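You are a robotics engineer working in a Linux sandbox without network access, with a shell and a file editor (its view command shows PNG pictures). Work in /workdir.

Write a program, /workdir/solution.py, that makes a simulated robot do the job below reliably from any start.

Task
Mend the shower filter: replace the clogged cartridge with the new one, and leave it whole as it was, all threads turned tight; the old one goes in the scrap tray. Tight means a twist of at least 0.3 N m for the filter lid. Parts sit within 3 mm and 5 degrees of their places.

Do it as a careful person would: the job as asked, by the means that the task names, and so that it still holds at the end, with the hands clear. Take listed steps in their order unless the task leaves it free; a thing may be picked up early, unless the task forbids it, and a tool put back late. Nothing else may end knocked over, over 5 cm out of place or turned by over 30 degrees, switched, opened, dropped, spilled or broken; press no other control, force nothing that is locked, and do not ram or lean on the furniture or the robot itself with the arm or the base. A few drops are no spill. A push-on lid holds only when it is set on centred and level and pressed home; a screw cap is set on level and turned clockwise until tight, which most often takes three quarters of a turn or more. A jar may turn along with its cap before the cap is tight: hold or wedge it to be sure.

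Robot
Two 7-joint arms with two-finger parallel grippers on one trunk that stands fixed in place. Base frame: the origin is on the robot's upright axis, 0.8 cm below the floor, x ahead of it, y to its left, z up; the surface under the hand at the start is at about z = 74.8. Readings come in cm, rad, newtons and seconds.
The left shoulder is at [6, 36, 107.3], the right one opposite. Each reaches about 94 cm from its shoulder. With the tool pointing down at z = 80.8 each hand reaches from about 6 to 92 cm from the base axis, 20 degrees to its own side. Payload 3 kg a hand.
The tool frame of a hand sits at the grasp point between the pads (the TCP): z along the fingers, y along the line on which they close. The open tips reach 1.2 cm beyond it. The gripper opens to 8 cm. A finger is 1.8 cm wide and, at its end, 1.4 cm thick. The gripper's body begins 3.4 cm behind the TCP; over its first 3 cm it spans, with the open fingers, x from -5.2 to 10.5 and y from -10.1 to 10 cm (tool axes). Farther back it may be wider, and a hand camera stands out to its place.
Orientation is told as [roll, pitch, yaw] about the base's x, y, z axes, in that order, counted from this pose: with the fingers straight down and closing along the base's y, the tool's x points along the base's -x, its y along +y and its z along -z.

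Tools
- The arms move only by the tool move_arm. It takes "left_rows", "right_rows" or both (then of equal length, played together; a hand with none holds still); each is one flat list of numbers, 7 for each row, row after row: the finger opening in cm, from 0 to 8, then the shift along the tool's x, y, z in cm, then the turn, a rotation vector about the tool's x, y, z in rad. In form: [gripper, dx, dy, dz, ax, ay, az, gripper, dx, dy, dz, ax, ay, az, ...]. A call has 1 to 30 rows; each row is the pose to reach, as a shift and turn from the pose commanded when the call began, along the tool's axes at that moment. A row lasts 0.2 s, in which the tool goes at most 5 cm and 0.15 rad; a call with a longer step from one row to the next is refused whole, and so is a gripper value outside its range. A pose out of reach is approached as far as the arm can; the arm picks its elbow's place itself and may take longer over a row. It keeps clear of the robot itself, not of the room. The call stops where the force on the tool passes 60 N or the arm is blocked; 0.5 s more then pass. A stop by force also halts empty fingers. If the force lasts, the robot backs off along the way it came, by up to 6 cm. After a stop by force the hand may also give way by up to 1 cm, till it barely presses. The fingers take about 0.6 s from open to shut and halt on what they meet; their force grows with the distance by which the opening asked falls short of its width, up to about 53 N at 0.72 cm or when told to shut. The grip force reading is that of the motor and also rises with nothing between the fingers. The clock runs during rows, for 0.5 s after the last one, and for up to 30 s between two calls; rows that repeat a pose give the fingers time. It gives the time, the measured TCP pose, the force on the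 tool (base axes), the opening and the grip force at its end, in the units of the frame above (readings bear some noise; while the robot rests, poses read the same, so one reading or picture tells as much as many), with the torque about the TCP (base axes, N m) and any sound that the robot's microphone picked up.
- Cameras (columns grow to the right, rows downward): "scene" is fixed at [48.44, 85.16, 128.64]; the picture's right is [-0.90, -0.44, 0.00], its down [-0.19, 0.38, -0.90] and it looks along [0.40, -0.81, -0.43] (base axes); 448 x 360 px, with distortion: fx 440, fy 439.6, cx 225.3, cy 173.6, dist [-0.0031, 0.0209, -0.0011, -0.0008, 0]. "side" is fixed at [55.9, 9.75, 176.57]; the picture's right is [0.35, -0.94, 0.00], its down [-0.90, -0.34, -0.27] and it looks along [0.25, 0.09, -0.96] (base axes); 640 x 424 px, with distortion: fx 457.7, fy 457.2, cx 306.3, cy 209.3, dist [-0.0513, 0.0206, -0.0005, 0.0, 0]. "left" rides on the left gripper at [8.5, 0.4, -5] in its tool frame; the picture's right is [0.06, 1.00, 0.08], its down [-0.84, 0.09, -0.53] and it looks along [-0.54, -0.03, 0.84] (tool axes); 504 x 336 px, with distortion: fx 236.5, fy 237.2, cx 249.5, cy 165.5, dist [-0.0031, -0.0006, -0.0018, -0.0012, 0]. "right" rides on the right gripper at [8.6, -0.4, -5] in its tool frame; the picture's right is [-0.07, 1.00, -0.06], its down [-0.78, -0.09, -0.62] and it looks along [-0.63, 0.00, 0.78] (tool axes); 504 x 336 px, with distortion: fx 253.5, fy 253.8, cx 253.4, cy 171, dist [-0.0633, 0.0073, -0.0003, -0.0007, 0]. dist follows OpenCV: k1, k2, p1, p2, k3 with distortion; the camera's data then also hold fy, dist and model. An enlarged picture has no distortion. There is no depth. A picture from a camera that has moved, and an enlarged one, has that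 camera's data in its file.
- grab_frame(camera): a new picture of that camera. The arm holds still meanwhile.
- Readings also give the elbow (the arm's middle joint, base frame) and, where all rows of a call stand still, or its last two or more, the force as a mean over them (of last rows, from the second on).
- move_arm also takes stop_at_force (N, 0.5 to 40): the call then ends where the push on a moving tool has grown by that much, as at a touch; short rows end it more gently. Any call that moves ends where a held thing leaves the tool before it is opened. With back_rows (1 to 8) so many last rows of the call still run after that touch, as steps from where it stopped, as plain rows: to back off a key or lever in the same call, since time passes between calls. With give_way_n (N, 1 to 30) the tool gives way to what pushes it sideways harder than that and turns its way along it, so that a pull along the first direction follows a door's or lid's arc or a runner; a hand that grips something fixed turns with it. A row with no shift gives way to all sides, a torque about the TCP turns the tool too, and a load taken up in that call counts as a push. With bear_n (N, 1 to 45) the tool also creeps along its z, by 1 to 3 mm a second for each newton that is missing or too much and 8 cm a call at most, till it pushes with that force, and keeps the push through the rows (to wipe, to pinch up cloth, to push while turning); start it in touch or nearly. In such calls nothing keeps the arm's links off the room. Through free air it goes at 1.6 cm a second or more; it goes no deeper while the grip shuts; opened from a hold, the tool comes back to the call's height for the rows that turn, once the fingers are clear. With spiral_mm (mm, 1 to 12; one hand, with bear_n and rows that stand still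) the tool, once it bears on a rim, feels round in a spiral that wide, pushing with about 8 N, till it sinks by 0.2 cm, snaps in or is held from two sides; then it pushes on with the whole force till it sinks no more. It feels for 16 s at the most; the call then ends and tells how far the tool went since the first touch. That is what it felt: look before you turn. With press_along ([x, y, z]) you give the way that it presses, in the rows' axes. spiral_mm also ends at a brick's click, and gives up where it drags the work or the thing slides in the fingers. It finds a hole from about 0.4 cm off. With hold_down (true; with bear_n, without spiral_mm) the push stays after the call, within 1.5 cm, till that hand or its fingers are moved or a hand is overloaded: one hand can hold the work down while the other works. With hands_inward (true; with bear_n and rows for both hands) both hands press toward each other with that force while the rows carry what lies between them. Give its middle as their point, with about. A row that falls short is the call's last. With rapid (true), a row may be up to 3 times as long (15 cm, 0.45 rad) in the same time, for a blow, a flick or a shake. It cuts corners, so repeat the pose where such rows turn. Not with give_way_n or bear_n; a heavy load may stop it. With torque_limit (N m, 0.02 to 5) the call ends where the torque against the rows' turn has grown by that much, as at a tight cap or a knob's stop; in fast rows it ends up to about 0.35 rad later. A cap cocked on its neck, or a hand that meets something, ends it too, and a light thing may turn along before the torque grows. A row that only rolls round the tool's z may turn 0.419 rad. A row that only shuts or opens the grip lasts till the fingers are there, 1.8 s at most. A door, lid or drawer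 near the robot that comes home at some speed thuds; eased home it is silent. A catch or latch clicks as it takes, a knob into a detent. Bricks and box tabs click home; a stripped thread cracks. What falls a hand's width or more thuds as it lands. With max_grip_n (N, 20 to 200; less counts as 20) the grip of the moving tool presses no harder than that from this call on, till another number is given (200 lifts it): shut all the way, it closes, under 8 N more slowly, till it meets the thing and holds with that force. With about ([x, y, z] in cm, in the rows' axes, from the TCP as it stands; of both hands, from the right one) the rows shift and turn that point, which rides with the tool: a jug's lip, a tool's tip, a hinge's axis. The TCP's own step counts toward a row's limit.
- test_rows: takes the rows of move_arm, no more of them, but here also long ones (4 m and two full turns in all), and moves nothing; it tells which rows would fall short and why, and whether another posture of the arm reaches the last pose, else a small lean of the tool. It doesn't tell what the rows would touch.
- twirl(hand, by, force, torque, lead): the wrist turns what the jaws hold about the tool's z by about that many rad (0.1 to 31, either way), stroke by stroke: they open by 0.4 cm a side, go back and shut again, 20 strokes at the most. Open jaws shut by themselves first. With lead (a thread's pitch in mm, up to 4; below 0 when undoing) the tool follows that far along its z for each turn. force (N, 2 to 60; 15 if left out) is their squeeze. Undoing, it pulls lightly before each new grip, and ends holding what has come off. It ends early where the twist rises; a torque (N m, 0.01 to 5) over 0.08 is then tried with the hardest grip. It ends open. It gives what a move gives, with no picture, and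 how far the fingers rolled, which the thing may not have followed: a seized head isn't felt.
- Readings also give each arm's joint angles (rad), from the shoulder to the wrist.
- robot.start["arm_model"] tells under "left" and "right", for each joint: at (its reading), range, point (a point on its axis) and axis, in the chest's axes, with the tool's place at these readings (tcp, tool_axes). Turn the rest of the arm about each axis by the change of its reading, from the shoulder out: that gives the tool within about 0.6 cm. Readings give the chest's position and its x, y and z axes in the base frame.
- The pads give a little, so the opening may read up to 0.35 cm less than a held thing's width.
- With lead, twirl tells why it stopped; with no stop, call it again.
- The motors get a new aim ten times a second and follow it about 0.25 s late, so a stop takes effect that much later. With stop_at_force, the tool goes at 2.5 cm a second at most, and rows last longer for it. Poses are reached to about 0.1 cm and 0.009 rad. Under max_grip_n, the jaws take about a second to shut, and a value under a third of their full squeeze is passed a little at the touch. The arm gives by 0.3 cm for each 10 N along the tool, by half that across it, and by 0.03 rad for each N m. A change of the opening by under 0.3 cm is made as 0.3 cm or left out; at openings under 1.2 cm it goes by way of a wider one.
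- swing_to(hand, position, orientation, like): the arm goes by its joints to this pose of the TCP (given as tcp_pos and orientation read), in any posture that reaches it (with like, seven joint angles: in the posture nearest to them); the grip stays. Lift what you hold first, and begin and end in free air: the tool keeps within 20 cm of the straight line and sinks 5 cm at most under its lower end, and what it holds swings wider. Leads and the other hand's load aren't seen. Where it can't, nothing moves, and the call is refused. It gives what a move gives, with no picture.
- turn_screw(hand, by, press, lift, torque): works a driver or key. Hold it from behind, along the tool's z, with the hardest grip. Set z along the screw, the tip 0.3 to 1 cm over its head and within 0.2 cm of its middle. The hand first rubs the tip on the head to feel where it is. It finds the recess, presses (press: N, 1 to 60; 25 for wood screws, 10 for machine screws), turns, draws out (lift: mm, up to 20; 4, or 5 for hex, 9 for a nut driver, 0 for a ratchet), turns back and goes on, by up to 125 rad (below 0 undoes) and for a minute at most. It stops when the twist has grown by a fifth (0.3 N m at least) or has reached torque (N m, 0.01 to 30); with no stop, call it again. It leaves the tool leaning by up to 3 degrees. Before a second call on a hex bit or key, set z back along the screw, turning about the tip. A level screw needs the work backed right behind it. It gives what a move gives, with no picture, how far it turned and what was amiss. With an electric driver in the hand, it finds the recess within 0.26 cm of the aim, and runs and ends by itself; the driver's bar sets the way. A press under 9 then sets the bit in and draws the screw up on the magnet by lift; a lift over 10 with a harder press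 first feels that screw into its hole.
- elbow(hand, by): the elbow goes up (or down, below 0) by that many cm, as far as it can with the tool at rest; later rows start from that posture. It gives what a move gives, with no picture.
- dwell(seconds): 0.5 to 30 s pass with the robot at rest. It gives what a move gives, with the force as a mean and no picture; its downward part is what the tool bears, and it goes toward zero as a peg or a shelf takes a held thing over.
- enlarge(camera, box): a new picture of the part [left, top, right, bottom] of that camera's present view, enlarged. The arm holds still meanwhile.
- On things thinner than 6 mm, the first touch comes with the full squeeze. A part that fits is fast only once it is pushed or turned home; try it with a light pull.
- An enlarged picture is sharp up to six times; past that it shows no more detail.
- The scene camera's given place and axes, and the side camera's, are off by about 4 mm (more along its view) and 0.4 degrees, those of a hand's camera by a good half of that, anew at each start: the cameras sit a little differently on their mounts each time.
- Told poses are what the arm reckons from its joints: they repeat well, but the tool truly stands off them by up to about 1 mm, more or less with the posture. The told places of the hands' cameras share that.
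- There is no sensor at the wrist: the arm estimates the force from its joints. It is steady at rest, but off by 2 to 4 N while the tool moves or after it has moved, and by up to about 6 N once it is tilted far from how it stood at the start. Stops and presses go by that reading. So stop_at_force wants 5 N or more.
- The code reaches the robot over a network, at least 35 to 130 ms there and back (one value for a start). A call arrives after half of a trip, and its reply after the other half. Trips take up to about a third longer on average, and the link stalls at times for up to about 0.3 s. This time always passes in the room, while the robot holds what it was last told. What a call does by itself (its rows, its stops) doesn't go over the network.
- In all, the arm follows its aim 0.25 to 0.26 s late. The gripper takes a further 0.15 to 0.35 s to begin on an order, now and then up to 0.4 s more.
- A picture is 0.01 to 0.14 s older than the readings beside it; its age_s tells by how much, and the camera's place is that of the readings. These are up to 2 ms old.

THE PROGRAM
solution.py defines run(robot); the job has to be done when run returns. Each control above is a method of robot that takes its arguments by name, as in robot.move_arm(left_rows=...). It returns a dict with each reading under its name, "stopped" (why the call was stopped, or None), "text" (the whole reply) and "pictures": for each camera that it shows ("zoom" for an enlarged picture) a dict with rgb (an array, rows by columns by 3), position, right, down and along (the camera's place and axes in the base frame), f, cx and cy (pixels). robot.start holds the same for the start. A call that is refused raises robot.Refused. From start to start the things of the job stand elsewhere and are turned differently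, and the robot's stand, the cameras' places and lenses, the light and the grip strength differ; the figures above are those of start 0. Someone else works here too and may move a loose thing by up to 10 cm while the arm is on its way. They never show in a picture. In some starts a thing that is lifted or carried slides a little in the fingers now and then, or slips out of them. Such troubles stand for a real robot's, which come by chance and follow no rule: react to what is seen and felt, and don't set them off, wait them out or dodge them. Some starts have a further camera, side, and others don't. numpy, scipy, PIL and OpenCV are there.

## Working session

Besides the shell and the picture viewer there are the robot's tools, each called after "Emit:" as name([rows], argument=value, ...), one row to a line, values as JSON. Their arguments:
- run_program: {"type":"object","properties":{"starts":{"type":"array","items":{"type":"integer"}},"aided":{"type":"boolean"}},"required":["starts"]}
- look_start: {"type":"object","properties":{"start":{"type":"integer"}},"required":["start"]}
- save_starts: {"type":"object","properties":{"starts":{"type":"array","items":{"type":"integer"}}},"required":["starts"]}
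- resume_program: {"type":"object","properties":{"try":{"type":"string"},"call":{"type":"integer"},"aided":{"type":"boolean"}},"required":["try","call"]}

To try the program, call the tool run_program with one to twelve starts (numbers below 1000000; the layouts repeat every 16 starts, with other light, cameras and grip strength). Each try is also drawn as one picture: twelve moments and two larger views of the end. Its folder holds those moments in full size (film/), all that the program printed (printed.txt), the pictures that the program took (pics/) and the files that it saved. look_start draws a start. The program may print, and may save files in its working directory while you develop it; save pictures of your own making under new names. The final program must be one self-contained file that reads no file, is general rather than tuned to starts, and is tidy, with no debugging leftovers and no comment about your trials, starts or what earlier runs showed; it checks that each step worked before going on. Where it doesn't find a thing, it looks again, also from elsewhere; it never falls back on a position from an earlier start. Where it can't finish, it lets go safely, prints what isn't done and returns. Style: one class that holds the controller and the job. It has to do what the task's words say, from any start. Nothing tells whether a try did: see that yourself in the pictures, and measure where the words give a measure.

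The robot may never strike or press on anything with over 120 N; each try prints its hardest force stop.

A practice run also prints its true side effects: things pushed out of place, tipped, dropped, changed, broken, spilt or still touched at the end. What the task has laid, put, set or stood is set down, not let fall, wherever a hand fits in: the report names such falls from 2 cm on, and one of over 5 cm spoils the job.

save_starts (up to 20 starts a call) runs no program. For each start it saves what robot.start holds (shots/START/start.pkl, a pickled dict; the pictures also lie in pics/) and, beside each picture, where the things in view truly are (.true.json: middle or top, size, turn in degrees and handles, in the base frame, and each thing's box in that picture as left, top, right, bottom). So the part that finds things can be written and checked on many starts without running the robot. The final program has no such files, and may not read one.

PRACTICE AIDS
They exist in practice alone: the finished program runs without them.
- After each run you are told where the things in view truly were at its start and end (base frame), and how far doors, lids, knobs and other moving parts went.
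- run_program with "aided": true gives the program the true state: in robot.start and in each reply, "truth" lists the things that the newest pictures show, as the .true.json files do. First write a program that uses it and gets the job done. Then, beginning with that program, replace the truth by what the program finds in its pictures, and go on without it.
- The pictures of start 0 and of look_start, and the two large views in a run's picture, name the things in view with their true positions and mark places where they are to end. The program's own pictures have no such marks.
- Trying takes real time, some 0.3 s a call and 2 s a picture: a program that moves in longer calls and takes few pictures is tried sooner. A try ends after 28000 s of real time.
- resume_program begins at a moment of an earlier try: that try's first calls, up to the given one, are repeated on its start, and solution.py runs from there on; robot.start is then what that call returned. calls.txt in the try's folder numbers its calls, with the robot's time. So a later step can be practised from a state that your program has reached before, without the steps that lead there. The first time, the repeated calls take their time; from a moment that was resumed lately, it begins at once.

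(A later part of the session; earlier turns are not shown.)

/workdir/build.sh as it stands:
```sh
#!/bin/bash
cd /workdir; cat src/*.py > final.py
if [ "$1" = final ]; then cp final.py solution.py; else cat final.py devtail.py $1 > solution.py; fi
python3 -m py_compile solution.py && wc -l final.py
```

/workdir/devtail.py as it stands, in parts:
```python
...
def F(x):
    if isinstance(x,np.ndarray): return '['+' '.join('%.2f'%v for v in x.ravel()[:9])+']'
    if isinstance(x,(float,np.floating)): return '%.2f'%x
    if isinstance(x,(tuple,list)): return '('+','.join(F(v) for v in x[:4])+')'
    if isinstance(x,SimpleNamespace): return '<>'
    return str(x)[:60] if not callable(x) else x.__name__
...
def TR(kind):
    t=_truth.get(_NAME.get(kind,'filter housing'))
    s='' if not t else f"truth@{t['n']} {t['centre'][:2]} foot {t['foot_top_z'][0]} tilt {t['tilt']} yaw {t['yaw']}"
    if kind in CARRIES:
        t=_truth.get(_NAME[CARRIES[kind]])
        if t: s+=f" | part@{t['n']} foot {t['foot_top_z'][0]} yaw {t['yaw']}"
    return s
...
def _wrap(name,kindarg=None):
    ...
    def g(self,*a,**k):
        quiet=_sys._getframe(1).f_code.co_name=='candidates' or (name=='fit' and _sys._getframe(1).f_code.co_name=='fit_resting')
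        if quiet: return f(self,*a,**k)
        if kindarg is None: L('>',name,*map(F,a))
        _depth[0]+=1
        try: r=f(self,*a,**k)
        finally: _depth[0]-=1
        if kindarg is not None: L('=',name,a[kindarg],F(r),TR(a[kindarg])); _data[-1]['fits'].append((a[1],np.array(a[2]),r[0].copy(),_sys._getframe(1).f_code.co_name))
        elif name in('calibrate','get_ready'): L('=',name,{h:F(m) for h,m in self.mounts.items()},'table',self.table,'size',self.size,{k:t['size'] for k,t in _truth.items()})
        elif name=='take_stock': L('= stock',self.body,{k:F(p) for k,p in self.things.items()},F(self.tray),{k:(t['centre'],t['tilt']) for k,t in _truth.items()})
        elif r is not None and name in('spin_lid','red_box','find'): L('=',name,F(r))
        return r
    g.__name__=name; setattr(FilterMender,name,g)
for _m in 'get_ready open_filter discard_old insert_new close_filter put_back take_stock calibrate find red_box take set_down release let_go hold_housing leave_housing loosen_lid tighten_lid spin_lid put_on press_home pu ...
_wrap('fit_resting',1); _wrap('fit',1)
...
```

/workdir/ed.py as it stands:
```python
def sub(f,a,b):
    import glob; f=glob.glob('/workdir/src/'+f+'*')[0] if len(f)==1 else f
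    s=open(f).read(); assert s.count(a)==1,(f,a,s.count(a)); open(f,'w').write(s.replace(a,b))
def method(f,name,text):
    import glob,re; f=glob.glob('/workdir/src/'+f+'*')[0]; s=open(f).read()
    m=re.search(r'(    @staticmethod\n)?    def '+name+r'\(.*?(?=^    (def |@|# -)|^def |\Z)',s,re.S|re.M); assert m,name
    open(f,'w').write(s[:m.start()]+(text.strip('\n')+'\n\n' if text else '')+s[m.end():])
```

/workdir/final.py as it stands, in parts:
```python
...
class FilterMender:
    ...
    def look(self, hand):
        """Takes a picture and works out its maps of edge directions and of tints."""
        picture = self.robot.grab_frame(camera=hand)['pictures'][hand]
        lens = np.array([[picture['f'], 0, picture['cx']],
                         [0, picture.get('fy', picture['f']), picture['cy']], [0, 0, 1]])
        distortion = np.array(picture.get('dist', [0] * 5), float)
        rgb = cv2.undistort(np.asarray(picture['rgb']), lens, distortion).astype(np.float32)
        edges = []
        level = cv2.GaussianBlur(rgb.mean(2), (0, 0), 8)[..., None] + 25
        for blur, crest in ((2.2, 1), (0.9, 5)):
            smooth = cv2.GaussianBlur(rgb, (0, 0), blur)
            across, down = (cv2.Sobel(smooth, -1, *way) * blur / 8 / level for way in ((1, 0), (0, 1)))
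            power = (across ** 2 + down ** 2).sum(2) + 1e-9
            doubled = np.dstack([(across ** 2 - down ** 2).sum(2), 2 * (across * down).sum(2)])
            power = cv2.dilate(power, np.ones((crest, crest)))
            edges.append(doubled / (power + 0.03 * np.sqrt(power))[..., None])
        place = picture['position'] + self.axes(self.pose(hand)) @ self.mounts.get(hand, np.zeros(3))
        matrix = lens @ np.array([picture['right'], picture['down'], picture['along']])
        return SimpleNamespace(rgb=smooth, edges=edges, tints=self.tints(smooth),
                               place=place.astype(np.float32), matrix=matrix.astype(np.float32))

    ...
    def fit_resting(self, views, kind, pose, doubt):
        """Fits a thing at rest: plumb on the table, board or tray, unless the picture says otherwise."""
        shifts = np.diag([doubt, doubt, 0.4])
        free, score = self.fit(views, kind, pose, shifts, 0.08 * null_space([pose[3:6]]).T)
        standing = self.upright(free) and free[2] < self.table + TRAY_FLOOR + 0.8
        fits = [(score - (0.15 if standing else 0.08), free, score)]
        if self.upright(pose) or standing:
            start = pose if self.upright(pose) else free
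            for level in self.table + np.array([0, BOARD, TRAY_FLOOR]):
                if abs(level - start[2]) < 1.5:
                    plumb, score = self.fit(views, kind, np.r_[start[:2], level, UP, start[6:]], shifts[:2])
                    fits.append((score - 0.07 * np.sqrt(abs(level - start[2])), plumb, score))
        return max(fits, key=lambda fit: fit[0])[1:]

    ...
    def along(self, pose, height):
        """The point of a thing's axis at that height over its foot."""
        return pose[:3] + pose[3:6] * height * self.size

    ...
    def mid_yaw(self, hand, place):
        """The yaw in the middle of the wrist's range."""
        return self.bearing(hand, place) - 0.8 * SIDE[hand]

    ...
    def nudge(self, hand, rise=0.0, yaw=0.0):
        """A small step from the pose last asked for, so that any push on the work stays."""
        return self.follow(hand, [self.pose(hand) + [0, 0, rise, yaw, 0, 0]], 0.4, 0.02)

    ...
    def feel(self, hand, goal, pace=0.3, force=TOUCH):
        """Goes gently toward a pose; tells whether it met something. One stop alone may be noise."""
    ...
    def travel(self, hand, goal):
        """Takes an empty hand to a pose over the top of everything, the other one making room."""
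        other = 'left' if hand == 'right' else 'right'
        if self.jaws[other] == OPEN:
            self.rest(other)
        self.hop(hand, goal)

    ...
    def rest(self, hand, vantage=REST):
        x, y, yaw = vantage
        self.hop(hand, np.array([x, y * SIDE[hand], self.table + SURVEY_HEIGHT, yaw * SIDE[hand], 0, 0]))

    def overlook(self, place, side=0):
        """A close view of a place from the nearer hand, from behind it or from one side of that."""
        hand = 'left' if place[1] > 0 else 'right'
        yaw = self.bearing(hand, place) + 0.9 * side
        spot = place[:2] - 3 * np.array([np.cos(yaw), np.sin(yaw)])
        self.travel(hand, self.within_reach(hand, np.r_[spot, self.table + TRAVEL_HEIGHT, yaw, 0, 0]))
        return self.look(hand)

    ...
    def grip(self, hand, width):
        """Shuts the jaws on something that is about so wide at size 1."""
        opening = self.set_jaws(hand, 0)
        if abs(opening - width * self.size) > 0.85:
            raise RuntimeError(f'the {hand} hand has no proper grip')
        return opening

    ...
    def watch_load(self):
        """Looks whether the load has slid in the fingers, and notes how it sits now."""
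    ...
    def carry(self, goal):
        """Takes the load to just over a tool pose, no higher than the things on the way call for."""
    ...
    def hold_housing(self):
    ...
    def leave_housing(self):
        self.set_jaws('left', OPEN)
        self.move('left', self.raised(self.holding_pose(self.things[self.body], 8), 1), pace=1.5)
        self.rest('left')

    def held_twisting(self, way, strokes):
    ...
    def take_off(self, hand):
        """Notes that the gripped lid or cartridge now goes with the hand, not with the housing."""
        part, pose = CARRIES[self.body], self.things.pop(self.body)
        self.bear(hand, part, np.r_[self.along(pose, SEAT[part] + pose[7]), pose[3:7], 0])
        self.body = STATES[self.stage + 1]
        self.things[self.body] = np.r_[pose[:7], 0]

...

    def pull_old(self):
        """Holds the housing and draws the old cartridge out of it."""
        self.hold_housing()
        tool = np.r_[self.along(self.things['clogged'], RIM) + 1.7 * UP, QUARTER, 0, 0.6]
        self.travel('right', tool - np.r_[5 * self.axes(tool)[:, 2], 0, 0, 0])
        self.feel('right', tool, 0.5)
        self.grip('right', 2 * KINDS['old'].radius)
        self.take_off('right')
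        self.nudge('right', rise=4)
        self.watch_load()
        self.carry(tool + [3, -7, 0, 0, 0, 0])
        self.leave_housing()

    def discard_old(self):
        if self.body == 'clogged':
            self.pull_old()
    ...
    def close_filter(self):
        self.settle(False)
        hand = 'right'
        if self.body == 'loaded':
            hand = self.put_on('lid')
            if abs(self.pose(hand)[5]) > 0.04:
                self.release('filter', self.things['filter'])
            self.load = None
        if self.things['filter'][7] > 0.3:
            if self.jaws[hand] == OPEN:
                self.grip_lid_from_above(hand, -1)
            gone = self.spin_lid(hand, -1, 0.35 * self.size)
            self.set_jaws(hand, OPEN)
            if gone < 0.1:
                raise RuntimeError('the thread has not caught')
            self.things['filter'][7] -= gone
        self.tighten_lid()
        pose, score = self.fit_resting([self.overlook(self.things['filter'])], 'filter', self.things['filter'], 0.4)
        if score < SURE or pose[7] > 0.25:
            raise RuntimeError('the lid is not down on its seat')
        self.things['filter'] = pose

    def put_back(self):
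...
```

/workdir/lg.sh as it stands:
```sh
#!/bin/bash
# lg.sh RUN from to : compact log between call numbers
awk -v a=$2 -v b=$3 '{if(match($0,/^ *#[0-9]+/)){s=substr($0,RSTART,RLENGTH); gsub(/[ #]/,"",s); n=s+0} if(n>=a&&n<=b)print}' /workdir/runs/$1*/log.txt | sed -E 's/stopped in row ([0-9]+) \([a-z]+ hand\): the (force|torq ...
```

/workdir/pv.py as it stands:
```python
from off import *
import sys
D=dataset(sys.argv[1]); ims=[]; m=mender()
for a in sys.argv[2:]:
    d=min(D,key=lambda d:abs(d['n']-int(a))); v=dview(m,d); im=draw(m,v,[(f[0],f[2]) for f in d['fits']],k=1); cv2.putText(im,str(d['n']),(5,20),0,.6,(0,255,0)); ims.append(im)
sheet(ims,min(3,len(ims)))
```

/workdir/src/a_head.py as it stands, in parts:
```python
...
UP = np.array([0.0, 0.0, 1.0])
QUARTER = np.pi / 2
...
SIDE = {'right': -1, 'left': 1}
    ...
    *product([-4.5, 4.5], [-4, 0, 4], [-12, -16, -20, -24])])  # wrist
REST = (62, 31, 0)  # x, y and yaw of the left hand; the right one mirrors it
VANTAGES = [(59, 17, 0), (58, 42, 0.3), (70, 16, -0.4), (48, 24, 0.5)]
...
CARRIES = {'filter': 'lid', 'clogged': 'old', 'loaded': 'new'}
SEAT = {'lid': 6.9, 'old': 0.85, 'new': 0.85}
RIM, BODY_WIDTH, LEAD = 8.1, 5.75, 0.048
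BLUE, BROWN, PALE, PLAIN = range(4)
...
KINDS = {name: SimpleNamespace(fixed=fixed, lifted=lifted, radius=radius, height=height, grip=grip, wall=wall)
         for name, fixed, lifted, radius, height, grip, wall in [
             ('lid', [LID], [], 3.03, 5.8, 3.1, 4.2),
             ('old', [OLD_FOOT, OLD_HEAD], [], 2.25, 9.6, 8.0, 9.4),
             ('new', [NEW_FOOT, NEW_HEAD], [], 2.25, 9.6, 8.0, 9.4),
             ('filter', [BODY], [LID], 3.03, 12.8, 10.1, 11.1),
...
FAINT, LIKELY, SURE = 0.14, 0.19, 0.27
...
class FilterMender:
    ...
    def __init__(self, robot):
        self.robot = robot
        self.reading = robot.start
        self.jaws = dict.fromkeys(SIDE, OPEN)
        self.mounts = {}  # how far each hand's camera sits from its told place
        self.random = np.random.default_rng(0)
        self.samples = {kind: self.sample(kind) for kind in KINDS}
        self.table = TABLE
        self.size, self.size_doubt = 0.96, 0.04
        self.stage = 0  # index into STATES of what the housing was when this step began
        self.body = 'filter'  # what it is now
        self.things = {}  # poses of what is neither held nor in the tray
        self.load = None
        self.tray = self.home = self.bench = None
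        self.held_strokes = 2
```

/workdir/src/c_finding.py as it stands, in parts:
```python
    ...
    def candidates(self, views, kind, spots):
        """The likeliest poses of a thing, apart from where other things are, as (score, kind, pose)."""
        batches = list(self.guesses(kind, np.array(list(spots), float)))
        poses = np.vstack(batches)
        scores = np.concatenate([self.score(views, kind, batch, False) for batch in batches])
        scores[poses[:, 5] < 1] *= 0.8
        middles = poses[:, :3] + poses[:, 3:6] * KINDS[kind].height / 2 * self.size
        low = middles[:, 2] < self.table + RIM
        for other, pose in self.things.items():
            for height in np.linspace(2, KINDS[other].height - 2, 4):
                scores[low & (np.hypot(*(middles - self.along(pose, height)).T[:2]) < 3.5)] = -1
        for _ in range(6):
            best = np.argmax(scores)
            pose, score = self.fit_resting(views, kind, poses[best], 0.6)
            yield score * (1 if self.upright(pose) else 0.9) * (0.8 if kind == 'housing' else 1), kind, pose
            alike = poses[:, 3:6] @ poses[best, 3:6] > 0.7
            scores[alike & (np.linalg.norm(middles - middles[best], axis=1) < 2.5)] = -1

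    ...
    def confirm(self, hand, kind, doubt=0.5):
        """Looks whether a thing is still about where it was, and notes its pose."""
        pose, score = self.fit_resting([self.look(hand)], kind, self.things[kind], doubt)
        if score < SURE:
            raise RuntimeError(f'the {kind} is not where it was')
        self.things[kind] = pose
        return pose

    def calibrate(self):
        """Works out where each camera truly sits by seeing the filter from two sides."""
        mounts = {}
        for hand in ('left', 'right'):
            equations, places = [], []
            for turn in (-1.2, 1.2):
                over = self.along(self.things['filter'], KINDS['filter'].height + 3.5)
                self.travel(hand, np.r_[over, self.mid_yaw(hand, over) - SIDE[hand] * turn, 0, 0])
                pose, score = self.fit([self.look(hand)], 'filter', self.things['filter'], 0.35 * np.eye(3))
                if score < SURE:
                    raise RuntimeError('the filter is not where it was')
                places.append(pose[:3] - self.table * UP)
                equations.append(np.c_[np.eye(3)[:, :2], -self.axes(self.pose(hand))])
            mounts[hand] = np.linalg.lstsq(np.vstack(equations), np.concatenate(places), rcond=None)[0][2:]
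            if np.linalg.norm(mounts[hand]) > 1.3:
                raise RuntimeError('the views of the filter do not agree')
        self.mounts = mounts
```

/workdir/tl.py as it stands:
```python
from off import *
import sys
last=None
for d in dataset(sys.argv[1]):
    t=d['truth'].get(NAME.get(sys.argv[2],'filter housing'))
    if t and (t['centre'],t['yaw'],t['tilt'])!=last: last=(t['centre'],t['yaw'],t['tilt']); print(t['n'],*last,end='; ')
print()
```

View /workdir/v/a.png

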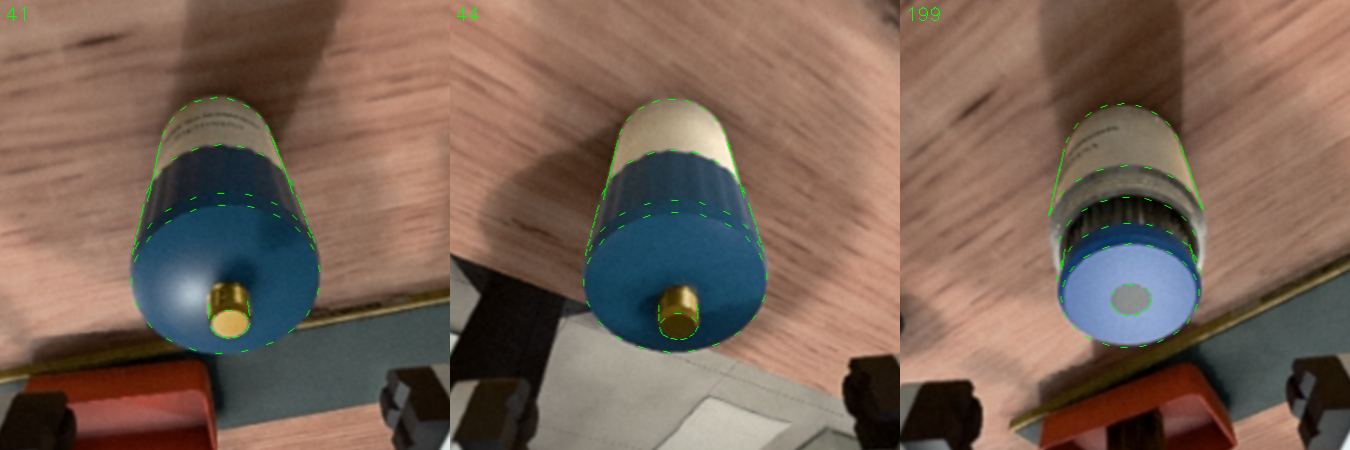

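```bash
cd /workdir && python3 - <<'EOF'
from ed import *
method('b','fit','''
    def search(self, views, kind, pose, freedoms, effort=1):
        """The shares of the freedoms (a set for each view) that make the pose agree best."""
        count = len(freedoms[0])
        mean, spread = np.zeros(count), np.eye(count)
        for turn in range(18 * effort):
            tries = np.clip(self.random.multivariate_normal(mean, spread, 150 * effort if turn > 1 else 1000), -3, 3)
            merit = sum(self.score([view], kind, pose + tries @ ways, turn >= 5) for view, ways in zip(views, freedoms))
            best = tries[np.argsort(0.002 * (tries ** 2).sum(1) - merit)[:20 * effort]]
            spread = 0.2 * spread + 0.8 * (best - mean).T @ (best - mean) / len(best)
            mean = best.mean(0)
        return mean, float(np.median(merit)) / len(views)

    def fit(self, views, kind, pose, shifts, turns=(), lift=0.3):
        """The best pose near the given one, and its score; shifts, turns and lift tell how near."""
        freedoms = [np.r_[shift, np.zeros(5)] for shift in shifts]
        for turn in turns:
            sway = np.cross(turn, pose[3:6])
            freedoms.append(np.r_[-sway * KINDS[kind].grip * self.size, sway, 0, 0])
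        freedoms += [np.eye(8)[6] * self.size_doubt, np.eye(8)[7] * lift * (kind in CARRIES)]
        freedoms = np.array([way for way in freedoms if way.any()])
        pose = np.r_[pose[:6], self.size, pose[7]]
        shares, score = self.search(views, kind, pose, [freedoms] * len(views))
        pose = pose + shares @ freedoms
        return np.r_[pose[:3], pose[3:6] / np.linalg.norm(pose[3:6]), pose[6], max(pose[7], 0)], score
''')
sub('b','''        place = picture['position'] + self.axes(self.pose(hand)) @ self.mounts.get(hand, np.zeros(3))
        matrix = lens @ np.array([picture['right'], picture['down'], picture['along']])
''','''        shift, turn = self.mounts.get(hand, np.zeros((2, 3))) @ self.axes(self.pose(hand)).T
        place = picture['position'] + shift
        matrix = lens @ Rotation.from_rotvec(turn).apply([picture['right'], picture['down'], picture['along']])
''')
sub('b','(0.15 if standing else 0.08)','(0.22 if standing else 0.08)')
method('c','calibrate','''
    def calibrate(self):
        """Works out how each camera truly sits, and the filter's size, from three views by each hand."""
        self.mounts, pose = {}, self.things['filter']
        views, freedoms = [], []
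        for (index, hand), (turn, lean) in product(enumerate(SIDE), [(-1.2, 0), (1.2, 0), (0.8, 0.7)]):
            yaw = self.mid_yaw(hand, pose) + SIDE[hand] * turn
            place = self.along(pose, 12) - 6 * np.r_[np.cos(yaw), np.sin(yaw), 0] if lean else self.along(pose, 16.3)
            self.travel(hand, np.r_[place, yaw, 0, lean])
            views.append(self.look(hand))
            axes, ways = self.axes(self.pose(hand)).T, np.zeros((2, 2, 3, 8))
            ways[index, 0, :, :3] = -axes
            ways[index, 1, :, :6] = np.c_[np.cross(pose[:3] - views[-1].place, axes), np.cross(UP, axes)]
            freedoms.append(np.r_[(ways * MOUNT_DOUBT[..., None]).reshape(-1, 8),
                                  np.diag([0.4, 0.4, 0.05, 0, 0, 0, 0.008, 0.2])[[0, 1, 2, 6, 7]]])
        shares, score = self.search(views, 'filter', pose, freedoms, effort=3)
        if score < SURE or min(self.score([view], 'filter', pose + shares @ ways, True)
                               for view, ways in zip(views, freedoms)) < LIKELY:
            raise RuntimeError('the views of the filter do not agree')
        self.mounts = dict(zip(SIDE, shares[:12].reshape(2, 2, 3) * MOUNT_DOUBT))
        self.things['filter'] = pose + shares[12:] @ freedoms[0][12:]
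        self.size = self.things['filter'][6]
''')
sub('a','REST = (','MOUNT_DOUBT = np.array([[0.25], [0.005]])  # how far a camera may be shifted and turned on its hand\nREST = (')
sub('a',"# how far each hand's camera sits from its told place","# the shift and turn of each hand's camera from what is told")
sub('c',"poses = np.vstack(batches)","batches += [batches[0] + lift * np.eye(8)[7] for lift in LIFTS.get(kind, ())]\n        poses = np.vstack(batches)")
sub('a',"RIM, BODY_WIDTH","LIFTS = {'filter': [0.8], 'clogged': range(1, 8), 'loaded': range(1, 8)}  # where the part may stick\nRIM, BODY_WIDTH")
sub('f','''        self.rest('left')
''','''        self.confirm('left', self.body, 0.8)
        self.rest('left')
''')
method('g','pull_old','''
    def pull_old(self):
        """Holds the housing and draws the old cartridge out of it."""
        self.hold_housing()
        lift = self.things['clogged'][7]
        tool = np.r_[self.along(self.things['clogged'], RIM + lift) + 1.7 * UP, QUARTER, 0, 0.6]
        self.travel('right', tool - np.r_[5 * self.axes(tool)[:, 2], 0, 0, 0])
        self.feel('right', tool, 0.5)
        self.grip('right', 2 * KINDS['old'].radius)
        self.take_off('right')
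        self.nudge('right', rise=(RIM - SEAT['old'] - lift) * self.size + 2)
        self.watch_load()
        self.carry(tool + [3, -7, 0, 0, 0, 0])
        self.leave_housing()
''')
sub('g','''        pose, score = self.fit_resting([self.overlook(self.things['filter'])], 'filter', self.things['filter'], 0.4)
        if score < SURE or pose[7] > 0.25:
            raise RuntimeError('the lid is not down on its seat')
        self.things['filter'] = pose
''','''        if self.things['filter'][7] > 0.25:
            raise RuntimeError('the lid is not down on its seat')
''')
sub('devtail.py',"{h:F(m) for h,m in self.mounts.items()},'table',self.table,'size',self.size,{k:t['size'] for k,t in _truth.items()}","{h:F(m*[[1],[100]]) for h,m in self.mounts.items()},'table',F(self.table),'size %.3f'%self.size,F(self.things.get('filter')),TR('filter'),_truth['new cartridge']['size'] if _truth else ''")
EOF
./build.sh
```

```text
1090 final.py
```

Emit:
run_program(starts=[4,5,6,7,9,10,12,13], aided=true)

```text
start 4: the program ran to its end; ended at 1064 s after 446 calls; force stops 0; side effects: filter housing was pushed out of place; picture: runs/023_start4/film.png
truly, at the start (base frame, cm): new cartridge middle [75.3, 31.4, 80.3], turned -102.0 degrees; filter lid middle [80.3, 11.8, 85.5], turned 15.0 degrees; scrap tray top [83.8, -3.6, 75.9], turned 97.0 degrees; scrap tray middle [83.8, -3.6, 77.0], turned 97.0 degrees; filter housing middle [80.3, 11.8, 79.6], turned -76.0 degrees; shower filter kit board middle [81.3, 14.1, 75.0], turned -83.0 degrees
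truly, at the end (base frame, cm): new cartridge middle [75.3, 31.4, 80.3], turned -102.0 degrees; filter lid middle [66.4, -18.0, 77.5], turned -94.0 degrees; clogged cartridge middle [60.5, -11.4, 80.1], turned -55.0 degrees; scrap tray top [83.8, -3.6, 75.9], turned 97.0 degrees; filter housing middle [60.4, -11.3, 78.5], turned -55.0 degrees; shower filter kit board middle [81.3, 14.1, 75.0], turned -83.0 degrees
[100] Setback: the right hand has no proper grip.
[138] Setback: the filter is not where it was.
[175] Setback: the right hand fell short: stopped in row 4 (right hand): the held thing left the tool; the commanded pose is now the measured one.
[209] Setback: the lid is not where it was.
[241] Setback: the lid is not where it was.
[316] Setback: the lid is not where it was.
[348] Setback: the lid is not where it was.
[380] Setback: the lid is not where it was.
[412] Setback: the lid is not where it was.
[444] Setback: the lid is not where it was.
[446] Not done: taking the lid off, putting the old cartridge in the tray, seating the new cartridge, screwing the lid tight, putting the filter back.

start 5: the program ran to its end; ended at 770 s after 352 calls; force stops 0; side effects: none; picture: runs/023_start5/film.png
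truly, at the start (base frame, cm): new cartridge middle [79.8, 30.0, 79.4], turned -106.0 degrees; filter lid middle [79.2, 4.7, 84.8], turned 161.0 degrees; scrap tray top [82.2, -10.7, 74.9], turned 85.0 degrees; scrap tray middle [82.2, -10.7, 76.0], turned 85.0 degrees; filter housing middle [79.2, 4.7, 78.6], turned -91.0 degrees
truly, at the end (base frame, cm): new cartridge middle [79.3, 4.6, 80.2], turned -114.0 degrees; filter lid middle [79.2, 4.7, 84.6], turned -12.0 degrees; clogged cartridge middle [81.8, -10.8, 79.8], turned -85.0 degrees; scrap tray top [82.2, -10.7, 74.9], turned 85.0 degrees; scrap tray middle [82.2, -10.7, 76.0], turned 85.0 degrees; filter housing middle [79.2, 4.7, 78.6], turned -77.0 degrees; shower filter kit board middle [82.8, 5.9, 73.9], turned -89.0 degrees
[202] Setback: the lid has slid to the fingertips.
[352] The filter is mended.

start 6: the program ran to its end; ended at 662 s after 303 calls; force stops 0; side effects: none; picture: runs/023_start6/film.png
truly, at the start (base frame, cm): new cartridge middle [76.8, 35.2, 80.9], turned 50.0 degrees; filter lid middle [80.2, 11.2, 85.9], turned -70.0 degrees; scrap tray top [83.8, -4.3, 76.5], turned 98.0 degrees; scrap tray middle [83.8, -4.3, 77.6], turned 98.0 degrees
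truly, at the end (base frame, cm): new cartridge middle [80.3, 11.1, 81.7], turned 37.0 degrees; filter lid middle [80.2, 11.2, 85.9], turned -19.0 degrees; clogged cartridge middle [84.0, -4.3, 81.3], turned -96.0 degrees; scrap tray top [83.8, -4.3, 76.5], turned 98.0 degrees; filter housing middle [80.2, 11.2, 80.1], turned -78.0 degrees; shower filter kit board middle [82.6, 12.6, 75.5], turned -84.0 degrees
[303] The filter is mended.

start 7: the program ran to its end; ended at 981 s after 441 calls; force stops 0; side effects: none; picture: runs/023_start7/film.png
truly, at the start (base frame, cm): new cartridge middle [76.7, 28.5, 79.3], turned 9.0 degrees; filter lid middle [77.9, 3.6, 84.2], turned 36.0 degrees; scrap tray top [82.1, -13.1, 75.2], turned 104.0 degrees; scrap tray middle [82.1, -13.1, 76.4], turned 104.0 degrees; filter housing middle [77.9, 3.7, 78.6], turned -88.0 degrees
truly, at the end (base frame, cm): new cartridge middle [78.0, 3.7, 80.1], turned 0.0 degrees; filter lid middle [78.0, 3.6, 84.1], turned -91.0 degrees; clogged cartridge middle [81.8, -13.3, 79.7], turned -58.0 degrees; scrap tray top [82.1, -13.1, 75.2], turned 104.0 degrees; scrap tray middle [82.1, -13.1, 76.4], turned 104.0 degrees; filter housing middle [78.0, 3.6, 78.6], turned -73.0 degrees; shower filter kit board middle [81.5, 6.0, 74.1], turned -87.0 degrees
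[165] Setback: the housing is not where it was.
[263] Setback: the lid is not where it was.
[291] Setback: the lid has slid to the fingertips.
[441] The filter is mended.

start 9: the program ran to its end; ended at 903 s after 421 calls; force stops 0; side effects: none; picture: runs/023_start9/film.png
truly, at the start (base frame, cm): new cartridge middle [81.7, 11.7, 79.1], turned -171.0 degrees; filter lid middle [82.8, -11.8, 84.0], turned -101.0 degrees; scrap tray top [83.7, -25.8, 74.8], turned 88.0 degrees
truly, at the end (base frame, cm): new cartridge middle [82.9, -12.4, 79.9], turned 147.0 degrees; filter lid middle [82.9, -12.3, 84.0], turned -124.0 degrees; clogged cartridge middle [84.0, -25.5, 79.5], turned -20.0 degrees; scrap tray top [83.7, -25.8, 74.8], turned 88.0 degrees; scrap tray middle [83.7, -25.8, 76.0], turned 88.0 degrees; filter housing middle [82.9, -12.3, 78.4], turned -46.0 degrees; shower filter kit board middle [85.5, -9.1, 73.8], turned -90.0 degrees
[175] Setback: the old has slid to the fingertips.
[270] Setback: the left hand fell short: out of reach.
[295] Setback: the left hand fell short: out of reach.
[421] The filter is mended.

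start 10: the program ran to its end; ended at 611 s after 281 calls; force stops 0; side effects: none; picture: runs/023_start10/film.png
truly, at the start (base frame, cm): new cartridge middle [77.6, 28.0, 80.5], turned 4.0 degrees; filter lid middle [79.0, 11.5, 85.6], turned -81.0 degrees; scrap tray top [82.5, -7.2, 76.1], turned -100.0 degrees
truly, at the end (base frame, cm): new cartridge middle [79.0, 11.2, 81.4], turned -10.0 degrees; filter lid middle [79.1, 11.2, 85.6], turned -163.0 degrees; clogged cartridge middle [83.0, -7.1, 80.9], turned 1.0 degrees; scrap tray top [82.5, -7.2, 76.1], turned -100.0 degrees; filter housing middle [79.1, 11.2, 79.8], turned 7.0 degrees; shower filter kit board middle [81.8, 9.2, 75.1], turned -87.0 degrees; scrap tray middle [82.5, -7.2, 77.2], turned -100.0 degrees
[281] The filter is mended.

start 12: the program ran to its end; ended at 718 s after 325 calls; force stops 0; side effects: none; picture: runs/023_start12/film.png
truly, at the start (base frame, cm): new cartridge middle [77.1, 31.0, 80.8], turned 141.0 degrees; filter lid middle [79.7, 14.2, 85.8], turned -74.0 degrees; scrap tray top [83.2, -5.8, 76.4], turned 100.0 degrees; filter housing middle [79.7, 14.2, 80.1], turned -74.0 degrees
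truly, at the end (base frame, cm): new cartridge middle [79.7, 14.1, 81.6], turned 119.0 degrees; filter lid middle [79.7, 14.2, 85.8], turned -138.0 degrees; clogged cartridge middle [83.0, -5.5, 81.2], turned -17.0 degrees; scrap tray top [83.2, -5.8, 76.4], turned 100.0 degrees; filter housing middle [79.7, 14.2, 80.1], turned -23.0 degrees; shower filter kit board middle [82.0, 11.6, 75.5], turned -85.0 degrees; scrap tray middle [83.2, -5.8, 77.5], turned 100.0 degrees
[169] Setback: the housing is not where it was.
[325] The filter is mended.

start 13: the program ran to its end; ended at 940 s after 446 calls; force stops 0; side effects: filter housing was pushed out of place; picture: runs/023_start13/film.png
truly, at the start (base frame, cm): new cartridge middle [80.1, 28.1, 80.6], turned -60.0 degrees; filter lid middle [79.2, 7.5, 85.8], turned -95.0 degrees; scrap tray top [81.4, -11.6, 76.1], turned 91.0 degrees; scrap tray middle [81.4, -11.6, 77.2], turned 91.0 degrees; filter housing middle [79.2, 7.5, 79.9], turned -95.0 degrees
truly, at the end (base frame, cm): new cartridge middle [80.1, 28.1, 80.6], turned -60.0 degrees; filter lid middle [59.9, -3.5, 77.3], turned 177.0 degrees; clogged cartridge middle [67.5, 1.3, 80.3], turned 173.0 degrees; scrap tray top [81.4, -11.6, 76.1], turned 91.0 degrees; scrap tray middle [81.4, -11.6, 77.2], turned 91.0 degrees; filter housing middle [67.5, 1.3, 78.7], turned 173.0 degrees; shower filter kit board middle [82.1, 6.5, 75.1], turned -89.0 degrees
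[37] Setback: the filter is not where it was.
[141] Setback: the right hand fell short: stopped in row 4 (right hand): the held thing left the tool; the commanded pose is now the measured one.
[179] Setback: something is in the way under the filter.
[187] While setting down: something is in the way under the filter.
[223] Setback: something is in the way under the filter.
[231] While setting down: something is in the way under the filter.
[271] Setback: the lid is still on its thread.
[305] Setback: the fingers met something over the lid.
[333] Setback: the fingers met something over the lid.
[361] Setback: the fingers met something over the lid.
[389] Setback: the fingers met something over the lid.
[417] Setback: the fingers met something over the lid.
[445] Setback: the fingers met something over the lid.
[446] Not done: taking the lid off, putting the old cartridge in the tray, seating the new cartridge, screwing the lid tight, putting the filter back.
```

```bash
cd /workdir && grep -h "= get_ready" runs/023_*/log.txt | sed -E "s/ tilt.*yaw [-0-9.]+ \|/ |/; s/'//g; s/= get_ready//; s/ 0.00 0.00 1.00//" | cut -c1-260; cat > lf.sh <<'EOF'
#!/bin/bash
/workdir/lg.sh $1 $2 $3 400 | grep -v "^#.* pic\|^cand 1\|red_box\|^> find\|^= find\|^= stock\|^> take_stock\|^> let_go" | grep -v "^#.* \(9[0-9]\|10[0-9]\)\.[0-9]*\] \[" | sed -E 's/ -?0.0[01] -?0.0[01] 1.00 / UP /; s/ t[0-9.]+ / /; s/truth@[0-9]+/T/; s/part@[0-9]+//; s/fit_resting/rest/' | cut -c1-${4:-150}
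EOF
chmod +x lf.sh; ./lf.sh 023_start4 96 245 | grep -v "^#1[4-6]"; python3 tl.py 023_start4 lid; python3 pv.py 023_start4 138 190 192 209 241 316
```

```text
 {right: [0.26 0.16 0.06 -0.26 -0.21 0.12], left: [-0.03 0.22 0.55 -0.02 -0.23 0.39]} table 74.53 size 1.018 [64.72 0.07 74.38 1.02 -0.04] truth@56 [64.7, 0.1] foot 74.5 | part@56 foot 81.4 yaw -82.0 [4.5, 4.5, 9.6]
 {right: [-0.22 -0.26 0.10 -0.04 -0.32 -1.44], left: [0.22 -0.12 -0.12 -0.13 0.05 -0.09]} table 74.88 size 0.992 [64.90 -0.11 74.80 0.99 0.03] truth@56 [64.9, -0.1] foot 74.8 | part@56 foot 81.7 yaw -74.0 [4.4, 4.4, 9.5]
 {right: [0.14 0.12 -0.18 0.01 -0.15 0.38], left: [0.17 -0.01 -0.31 -0.18 -0.06 -0.17]} table 74.54 size 1.039 [63.38 0.28 74.45 1.04 0.00] truth@71 [63.4, 0.3] foot 74.5 | part@71 foot 81.6 yaw -85.0 [4.6, 4.6, 9.9]
 {right: [0.17 0.04 0.04 0.38 0.18 -0.35], left: [0.09 0.17 -0.27 0.32 -0.15 -0.13]} table 74.51 size 1.002 [65.52 0.16 74.45 1.00 0.01] truth@56 [65.5, 0.1] foot 74.4 | part@56 foot 81.4 yaw 15.0 [4.5, 4.5, 9.6]
 {right: [-0.15 0.17 0.25 0.03 -0.07 -0.31], left: [0.19 -0.03 -0.35 -0.07 0.33 -0.09]} table 73.42 size 1.009 [64.52 0.00 73.47 1.01 0.28] truth@57 [64.5, 0.0] foot 73.3 | part@57 foot 80.6 yaw 161.0 [4.6, 4.6, 9.8]
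 {right: [-0.26 0.14 0.20 -0.22 0.02 -0.13], left: [0.30 0.02 -0.32 0.04 0.40 0.23]} table 74.92 size 1.005 [65.23 0.07 74.86 1.01 0.04] truth@56 [65.2, 0.1] foot 74.9 | part@56 foot 81.8 yaw -70.0 [4.5, 4.5, 9.6]
 {right: [0.14 0.08 -0.20 -0.38 -0.27 0.20], left: [-0.07 -0.04 -0.04 -0.25 -0.31 -0.44]} table 73.65 size 0.956 [63.57 -0.13 73.52 0.96 0.10] truth@57 [63.6, -0.1] foot 73.5 | part@57 foot 80.2 yaw 36.0 [4.3, 4.3, 9.1]
 {right: [-0.42 0.22 0.04 -0.11 0.00 -1.13], left: [-0.04 -0.16 -0.05 -0.01 -0.16 -0.10]} table 73.26 size 0.983 [68.60 0.59 73.23 0.98 0.02] truth@57 [68.6, 0.6] foot 73.3 | part@57 foot 80.0 yaw -101.0 [4.4, 4.4, 9.4]
#96 r n2 [65.22 0.3 85.29] [-0.007 0.005 -2.534] F [-2.0 2.5 2.5] tw -0.11 o 6.0 
#97 r n3 [65.31 0.14 85.2] [0.001 0.004 -2.534] F [-0.7 0.3 1.6] tw -0.09 o 8.02 
#98 r n13 [65.34 0.12 85.17] [0.002 -0.005 -1.051] F [-0.6 -0.3 1.9] tw 0.01 o 8.02 
#99 r n1 [65.35 0.11 85.18] [0.002 0.003 -1.049] F [-1.8 -0.1 0.9] tw -0.00 o 8.02 
#100 r n3 [65.35 0.13 85.17] [0.004 0.003 -1.054] F [-2.4 -1.1 1.3] tw 0.01 o 0.0 
PRINT Setback: the right hand has no proper grip.
#101 r n3 [65.35 0.14 85.18] [0.004 0.003 -1.054] F [-2.6 -1.0 1.4] tw -0.01 o 8.02 
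cand 2 filter 0.33 [ 69.6 -10.9  77.6] 84| 0.12 [ 66.3 -13.8  78.3] 89| 0.11 [69.7 -9.9 77.3] 94|
cand 2 clogged 0.13 [71.8 -7.4 77.2] 89| 0.10 [69.7 -7.2 77.2] 84| 0.09 [69.6 -9.6 77.2] 90|
cand 2 new 0.47 [75.3 31.5 80.5] 0| 0.08 [76.6 29.8 76.9] 88| 0.07 [79.2 27.2 76.8] 88|
> open_filter
> take filter [62.65 2.00] False
#120 r n24 [69.55 -14.65 87.24] [-0.005 -0.445 1.539] F [-3.6 -0.3 1.7] tw -0.14 o 8.02 
#121 r n1 [69.38 -14.64 83.96] [0.0 -0.451 1.536] F [-0.5 1.0 1.3] tw -0.10 o 8.02 
= rest filter ([69.74 -4.57 77.36 -0.02 -1.00 0.01 1.00 0.58],0.53) T [69.6 -8.7] foot 73.2 tilt 89 yaw 0.0 |  foot 73.5 yaw 1.0
#123 r n1 [69.61 -14.56 81.9] [0.0 -0.452 1.546] F [-3.6 -0.1 2.1] tw -0.11 o 8.02 
#124 r n9 [69.53 -14.76 77.47] [0.0 -0.452 1.536] F [-1.9 -0.2 1.4] tw -0.02 o 8.02 
= rest filter ([68.24 -4.33 79.82 0.11 -0.97 -0.20 1.00 0.04],0.40) T [69.6 -8.7] foot 73.2 tilt 89 yaw 0.0 |  foot 73.5 yaw 1.0
#126 r n1 [69.39 -14.23 77.51] [0.0 -0.452 1.536] F [-1.8 -0.2 1.7] tw -0.05 o 8.02 
#127 r n3 [69.42 -14.23 77.51] [0.0 -0.45 1.544] F [-2.4 -0.4 3.9] tw -0.07 o 5.97 
> lift
#128 r n3 [69.33 -14.15 79.17] [0.002 -0.447 1.543] F [-2.4 0.4 -1.7] tw -0.02 o 5.97 
= fit filter ([69.63 -4.40 81.53 -0.03 -0.98 -0.20 1.00 0.02],0.08) T [69.5 -8.3] foot 74.8 tilt 89 yaw -1.0 |  foot 75.1 yaw 0.0
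= fit filter ([69.59 -3.58 81.66 -0.03 -0.97 -0.22 1.00 0.00],0.35) T [69.5 -8.3] foot 74.8 tilt 89 yaw -1.0 |  foot 75.1 yaw 0.0
> set_down [62.65 -14.00] 74.51
#130 r n24 [66.47 -14.12 85.19] [-0.002 0.33 0.349] F [-3.1 0.6 -1.1] tw 0.02 o 5.97 
#131 r n24 [63.31 -13.94 87.68] [0.0 1.175 -0.962] F [-2.9 -0.1 -1.3] tw -0.12 o 5.97 
#132 r n5 [62.58 -13.96 87.45] [-0.005 1.348 -1.232] F [-2.1 0.5 -1.7] tw -0.11 o 5.97 
= fit filter ([62.63 -14.02 76.53 UP 1.00 0.00],0.28) T [62.0 -12.7] foot 76.7 tilt 14 yaw -113.0 |  foot 84.1 yaw -93.0
= fit filter ([62.65 -14.13 76.31 UP 1.00 0.03],0.29) T [62.0 -12.7] foot 76.7 tilt 14 yaw -113.0 |  foot 84.1 yaw -93.0
#134 r n2 [62.57 -13.96 87.33] [0.026 1.356 -1.209] F [-3.5 2.1 0.1] tw -0.02 o 5.97 
#135 r n13 [62.62 -13.98 84.81] [-0.014 1.346 -1.246] F [-4.0 -0.8 1.3] tw -0.21 o 5.97 STOP11 force
#136 r n7 [62.62 -13.98 84.81] [-0.011 1.345 -1.243] F [-3.7 -0.7 3.1] tw -0.21 o 5.97 STOP3 force
> release filter [62.67 -14.08 73.89 UP 1.00 0.00]
#137 r n3 [62.63 -13.98 84.81] [-0.01 1.346 -1.234] F [-4.1 -0.2 1.3] tw -0.24 o 7.98 
= rest filter ([62.98 -13.80 74.51 UP 1.00 0.07],0.05) T [61.7 -11.8] foot 74.4 tilt 0 yaw -112.0 |  foot 82.0 yaw -92.0
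PRINT Setback: the filter is not where it was.
cand 2 filter 0.53 [ 61.7 -11.7  80.9] 0| 0.12 [64.  -8.5 78.6] 90| 0.12 [ 64.2 -12.8  78.4] 91|
cand 2 clogged 0.09 [ 61.7 -11.7  79.7] 0| 0.05 [63.1 -9.  78.4] 90| 0.04 [ 63.  -13.8  77.6] 91|
cand 2 new 0.48 [75.3 31.5 80.5] 0| 0.16 [75.6 32.1 79.3] 0| 0.07 [76.7 29.6 76.5] 88|
> open_filter
= rest filter ([61.69 -11.72 74.51 UP 1.00 0.45],0.50) T [61.7 -11.8] foot 74.4 tilt 0 yaw -112.0 |  foot 82.0 yaw -92.0
= rest filter ([61.69 -11.72 74.51 UP 1.00 0.53],0.45) T [61.7 -11.8] foot 74.4 tilt 0 yaw -112.0 |  foot 82.0 yaw -92.0
> spin_lid right 1 inf
#170 r n3 [61.61 -11.74 85.24] [-0.002 -0.005 -1.182] F [-3.0 -0.4 1.5] tw -0.04 o 6.04 
#171 r n2 [61.64 -11.73 85.24] [-0.003 -0.005 -1.182] F [-6.8 -2.2 14.2] tw -0.03 o 6.04 
#172 r n20 [61.69 -11.71 85.3] [0.007 0.0 -2.674] F [-0.5 1.8 9.2] tw -0.06 o 6.04 
#173 r n2 [61.61 -11.74 85.31] [0.005 0.004 -2.674] F [-0.4 1.5 3.7] tw -0.03 o 6.04 
= spin_lid 0.33
= rest filter ([61.59 -11.74 74.51 UP 1.00 0.88],0.39) T [61.7 -11.8] foot 74.4 tilt 1 yaw -105.0 |  foot 82.3 yaw 97.0
> lift
#175 r n4 [61.6 -11.73 89.0] [0.003 0.0 -2.676] F [-1.9 1.8 1.6] tw -0.08 o 5.05 stopped in row 4 (right hand): the held thing left the tool; the comm
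PRINT Setback: the right hand fell short: stopped in row 4 (right hand): the held thing left the tool; the commanded pose is now the measured one.
#176 r n3 [61.71 -11.54 89.69] [0.005 0.005 -2.675] F [-1.3 2.4 12.7] tw -0.08 o 0.0 
#177 r n3 [61.69 -11.57 89.69] [0.005 0.005 -2.675] F [-3.3 0.0 1.9] tw 0.00 o 7.94 
cand 2 filter 0.06 [ 63.1 -12.7  78.4] 88| 0.05 [ 60.5 -12.1  80.9] 0| 0.04 [ 58.2 -10.8  77.7] 88|
cand 2 clogged 0.36 [ 60.5 -11.3  79.7] 0| 0.10 [ 59.3 -10.9  79.7] 0| 0.06 [ 57.5 -11.   78.3] 84|
cand 2 lid 0.20 [81.3 32.5 76.8] 14| 0.12 [81.1 32.4 77.9] 153| 0.11 [81.  33.1 78.6] 85|
cand 2 lid 0.50 [ 71.6 -23.   77.3] 90| 0.49 [ 70.4 -22.1  77.3] 90| 0.26 [ 71.1 -22.2  76.9] 145|
cand 2 new 0.44 [75.3 31.4 80.5] 0| 0.09 [77.4 29.3 76.2] 84| 0.07 [78.1 27.2 76.6] 83|
> open_filter
> take lid [64.15 -20.00] False
#208 r n11 [71.76 -23.17 83.32] [0.0 -0.45 2.484] F [-3.3 -0.3 0.4] tw 0.01 o 7.94 
= rest lid ([69.34 -21.22 77.39 0.77 -0.64 -0.02 1.00 0.00],0.13) T [70.3 -22.1] foot 73.6 tilt 90 yaw -129.0
PRINT Setback: the lid is not where it was.
cand 2 filter 0.06 [ 60.5 -11.2  80.9] 0| 0.05 [ 63.2 -12.7  78.2] 87| 0.04 [61.2 -8.4 77.6] 91|
cand 2 clogged 0.30 [ 60.5 -11.3  79.7] 0| 0.12 [ 60.6 -10.3  79.7] 0| 0.10 [60.8 -9.3 77.6] 98|
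cand 2 lid 0.20 [81.2 32.1 76.9] 14| 0.12 [81.  32.4 78. ] 153| 0.11 [81.  33.3 78.3] 84|
cand 2 lid 0.51 [ 71.5 -23.   77.4] 91| 0.51 [ 70.3 -22.1  77.3] 90| 0.26 [ 71.5 -22.7  78.5] 98|
cand 2 new 0.46 [75.3 31.4 80.5] 0| 0.08 [77.3 29.4 76.6] 85| 0.07 [76.5 34.2 76.7] 86|
> open_filter
> take lid [64.15 -20.00] False
#240 r n11 [71.65 -23.21 83.33] [0.003 -0.447 2.477] F [-2.1 -0.6 1.3] tw -0.07 o 7.94 
= rest lid ([69.30 -21.24 77.38 0.78 -0.63 -0.01 1.00 0.00],0.14) T [70.3 -22.1] foot 73.6 tilt 90 yaw -129.0
PRINT Setback: the lid is not where it was.
5 [80.3, 11.8, 85.5] 15.0 0; 30 [80.2, 11.7, 86.2] 15.0 0; 32 [65.5, 0.1, 86.8] 15.0 0; 37 [65.5, 0.1, 84.3] 15.0 0; 77 [65.3, 0.1, 84.4] 117.0 0; 105 [69.5, -15.1, 77.5] 1.0 89; 129 [69.3, -14.7, 79.1] 0.0 89; 133 [62.6, -14.2, 87.9] -93.0 14; 138 [61.7, -11.8, 84.9] -92.0 0; 174 [61.6, -11.8, 85.3] 97.0 0; 182 [70.3, -22.1, 77.5] -129.0 90; 276 [70.2, -22.2, 77.5] -129.0 90; 279 [70.3, -22.1, 79.6] -128.0 90; 281 [66.2, -18.1, 79.7] -92.0 91; 289 [66.4, -18.0, 77.5] -94.0 90; Traceback (most recent call last):
  File "/workdir/pv.py", line 5, in <module>
    d=min(D,key=lambda d:abs(d['n']-int(a))); v=dview(m,d); im=draw(m,v,[(f[0],f[2]) for f in d['fits']],k=1); cv2.putText(im,str(d['n']),(5,20),0,.6,(0,255,0)); ims.append(im)
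                                                ~~~~~^^^^^
  File "/workdir/off.py", line 41, in dview
    if mount is not None: v.place=np.float32(p['position']+m.axes(d['tool'])@mount)
                                                           ~~~~~~~~~~~~~~~~~^~~~~~
ValueError: matmul: Input operand 1 has a mismatch in its core dimension 0, with gufunc signature (n?,k),(k,m?)->(n?,m?) (size 2 is different from 3)
```

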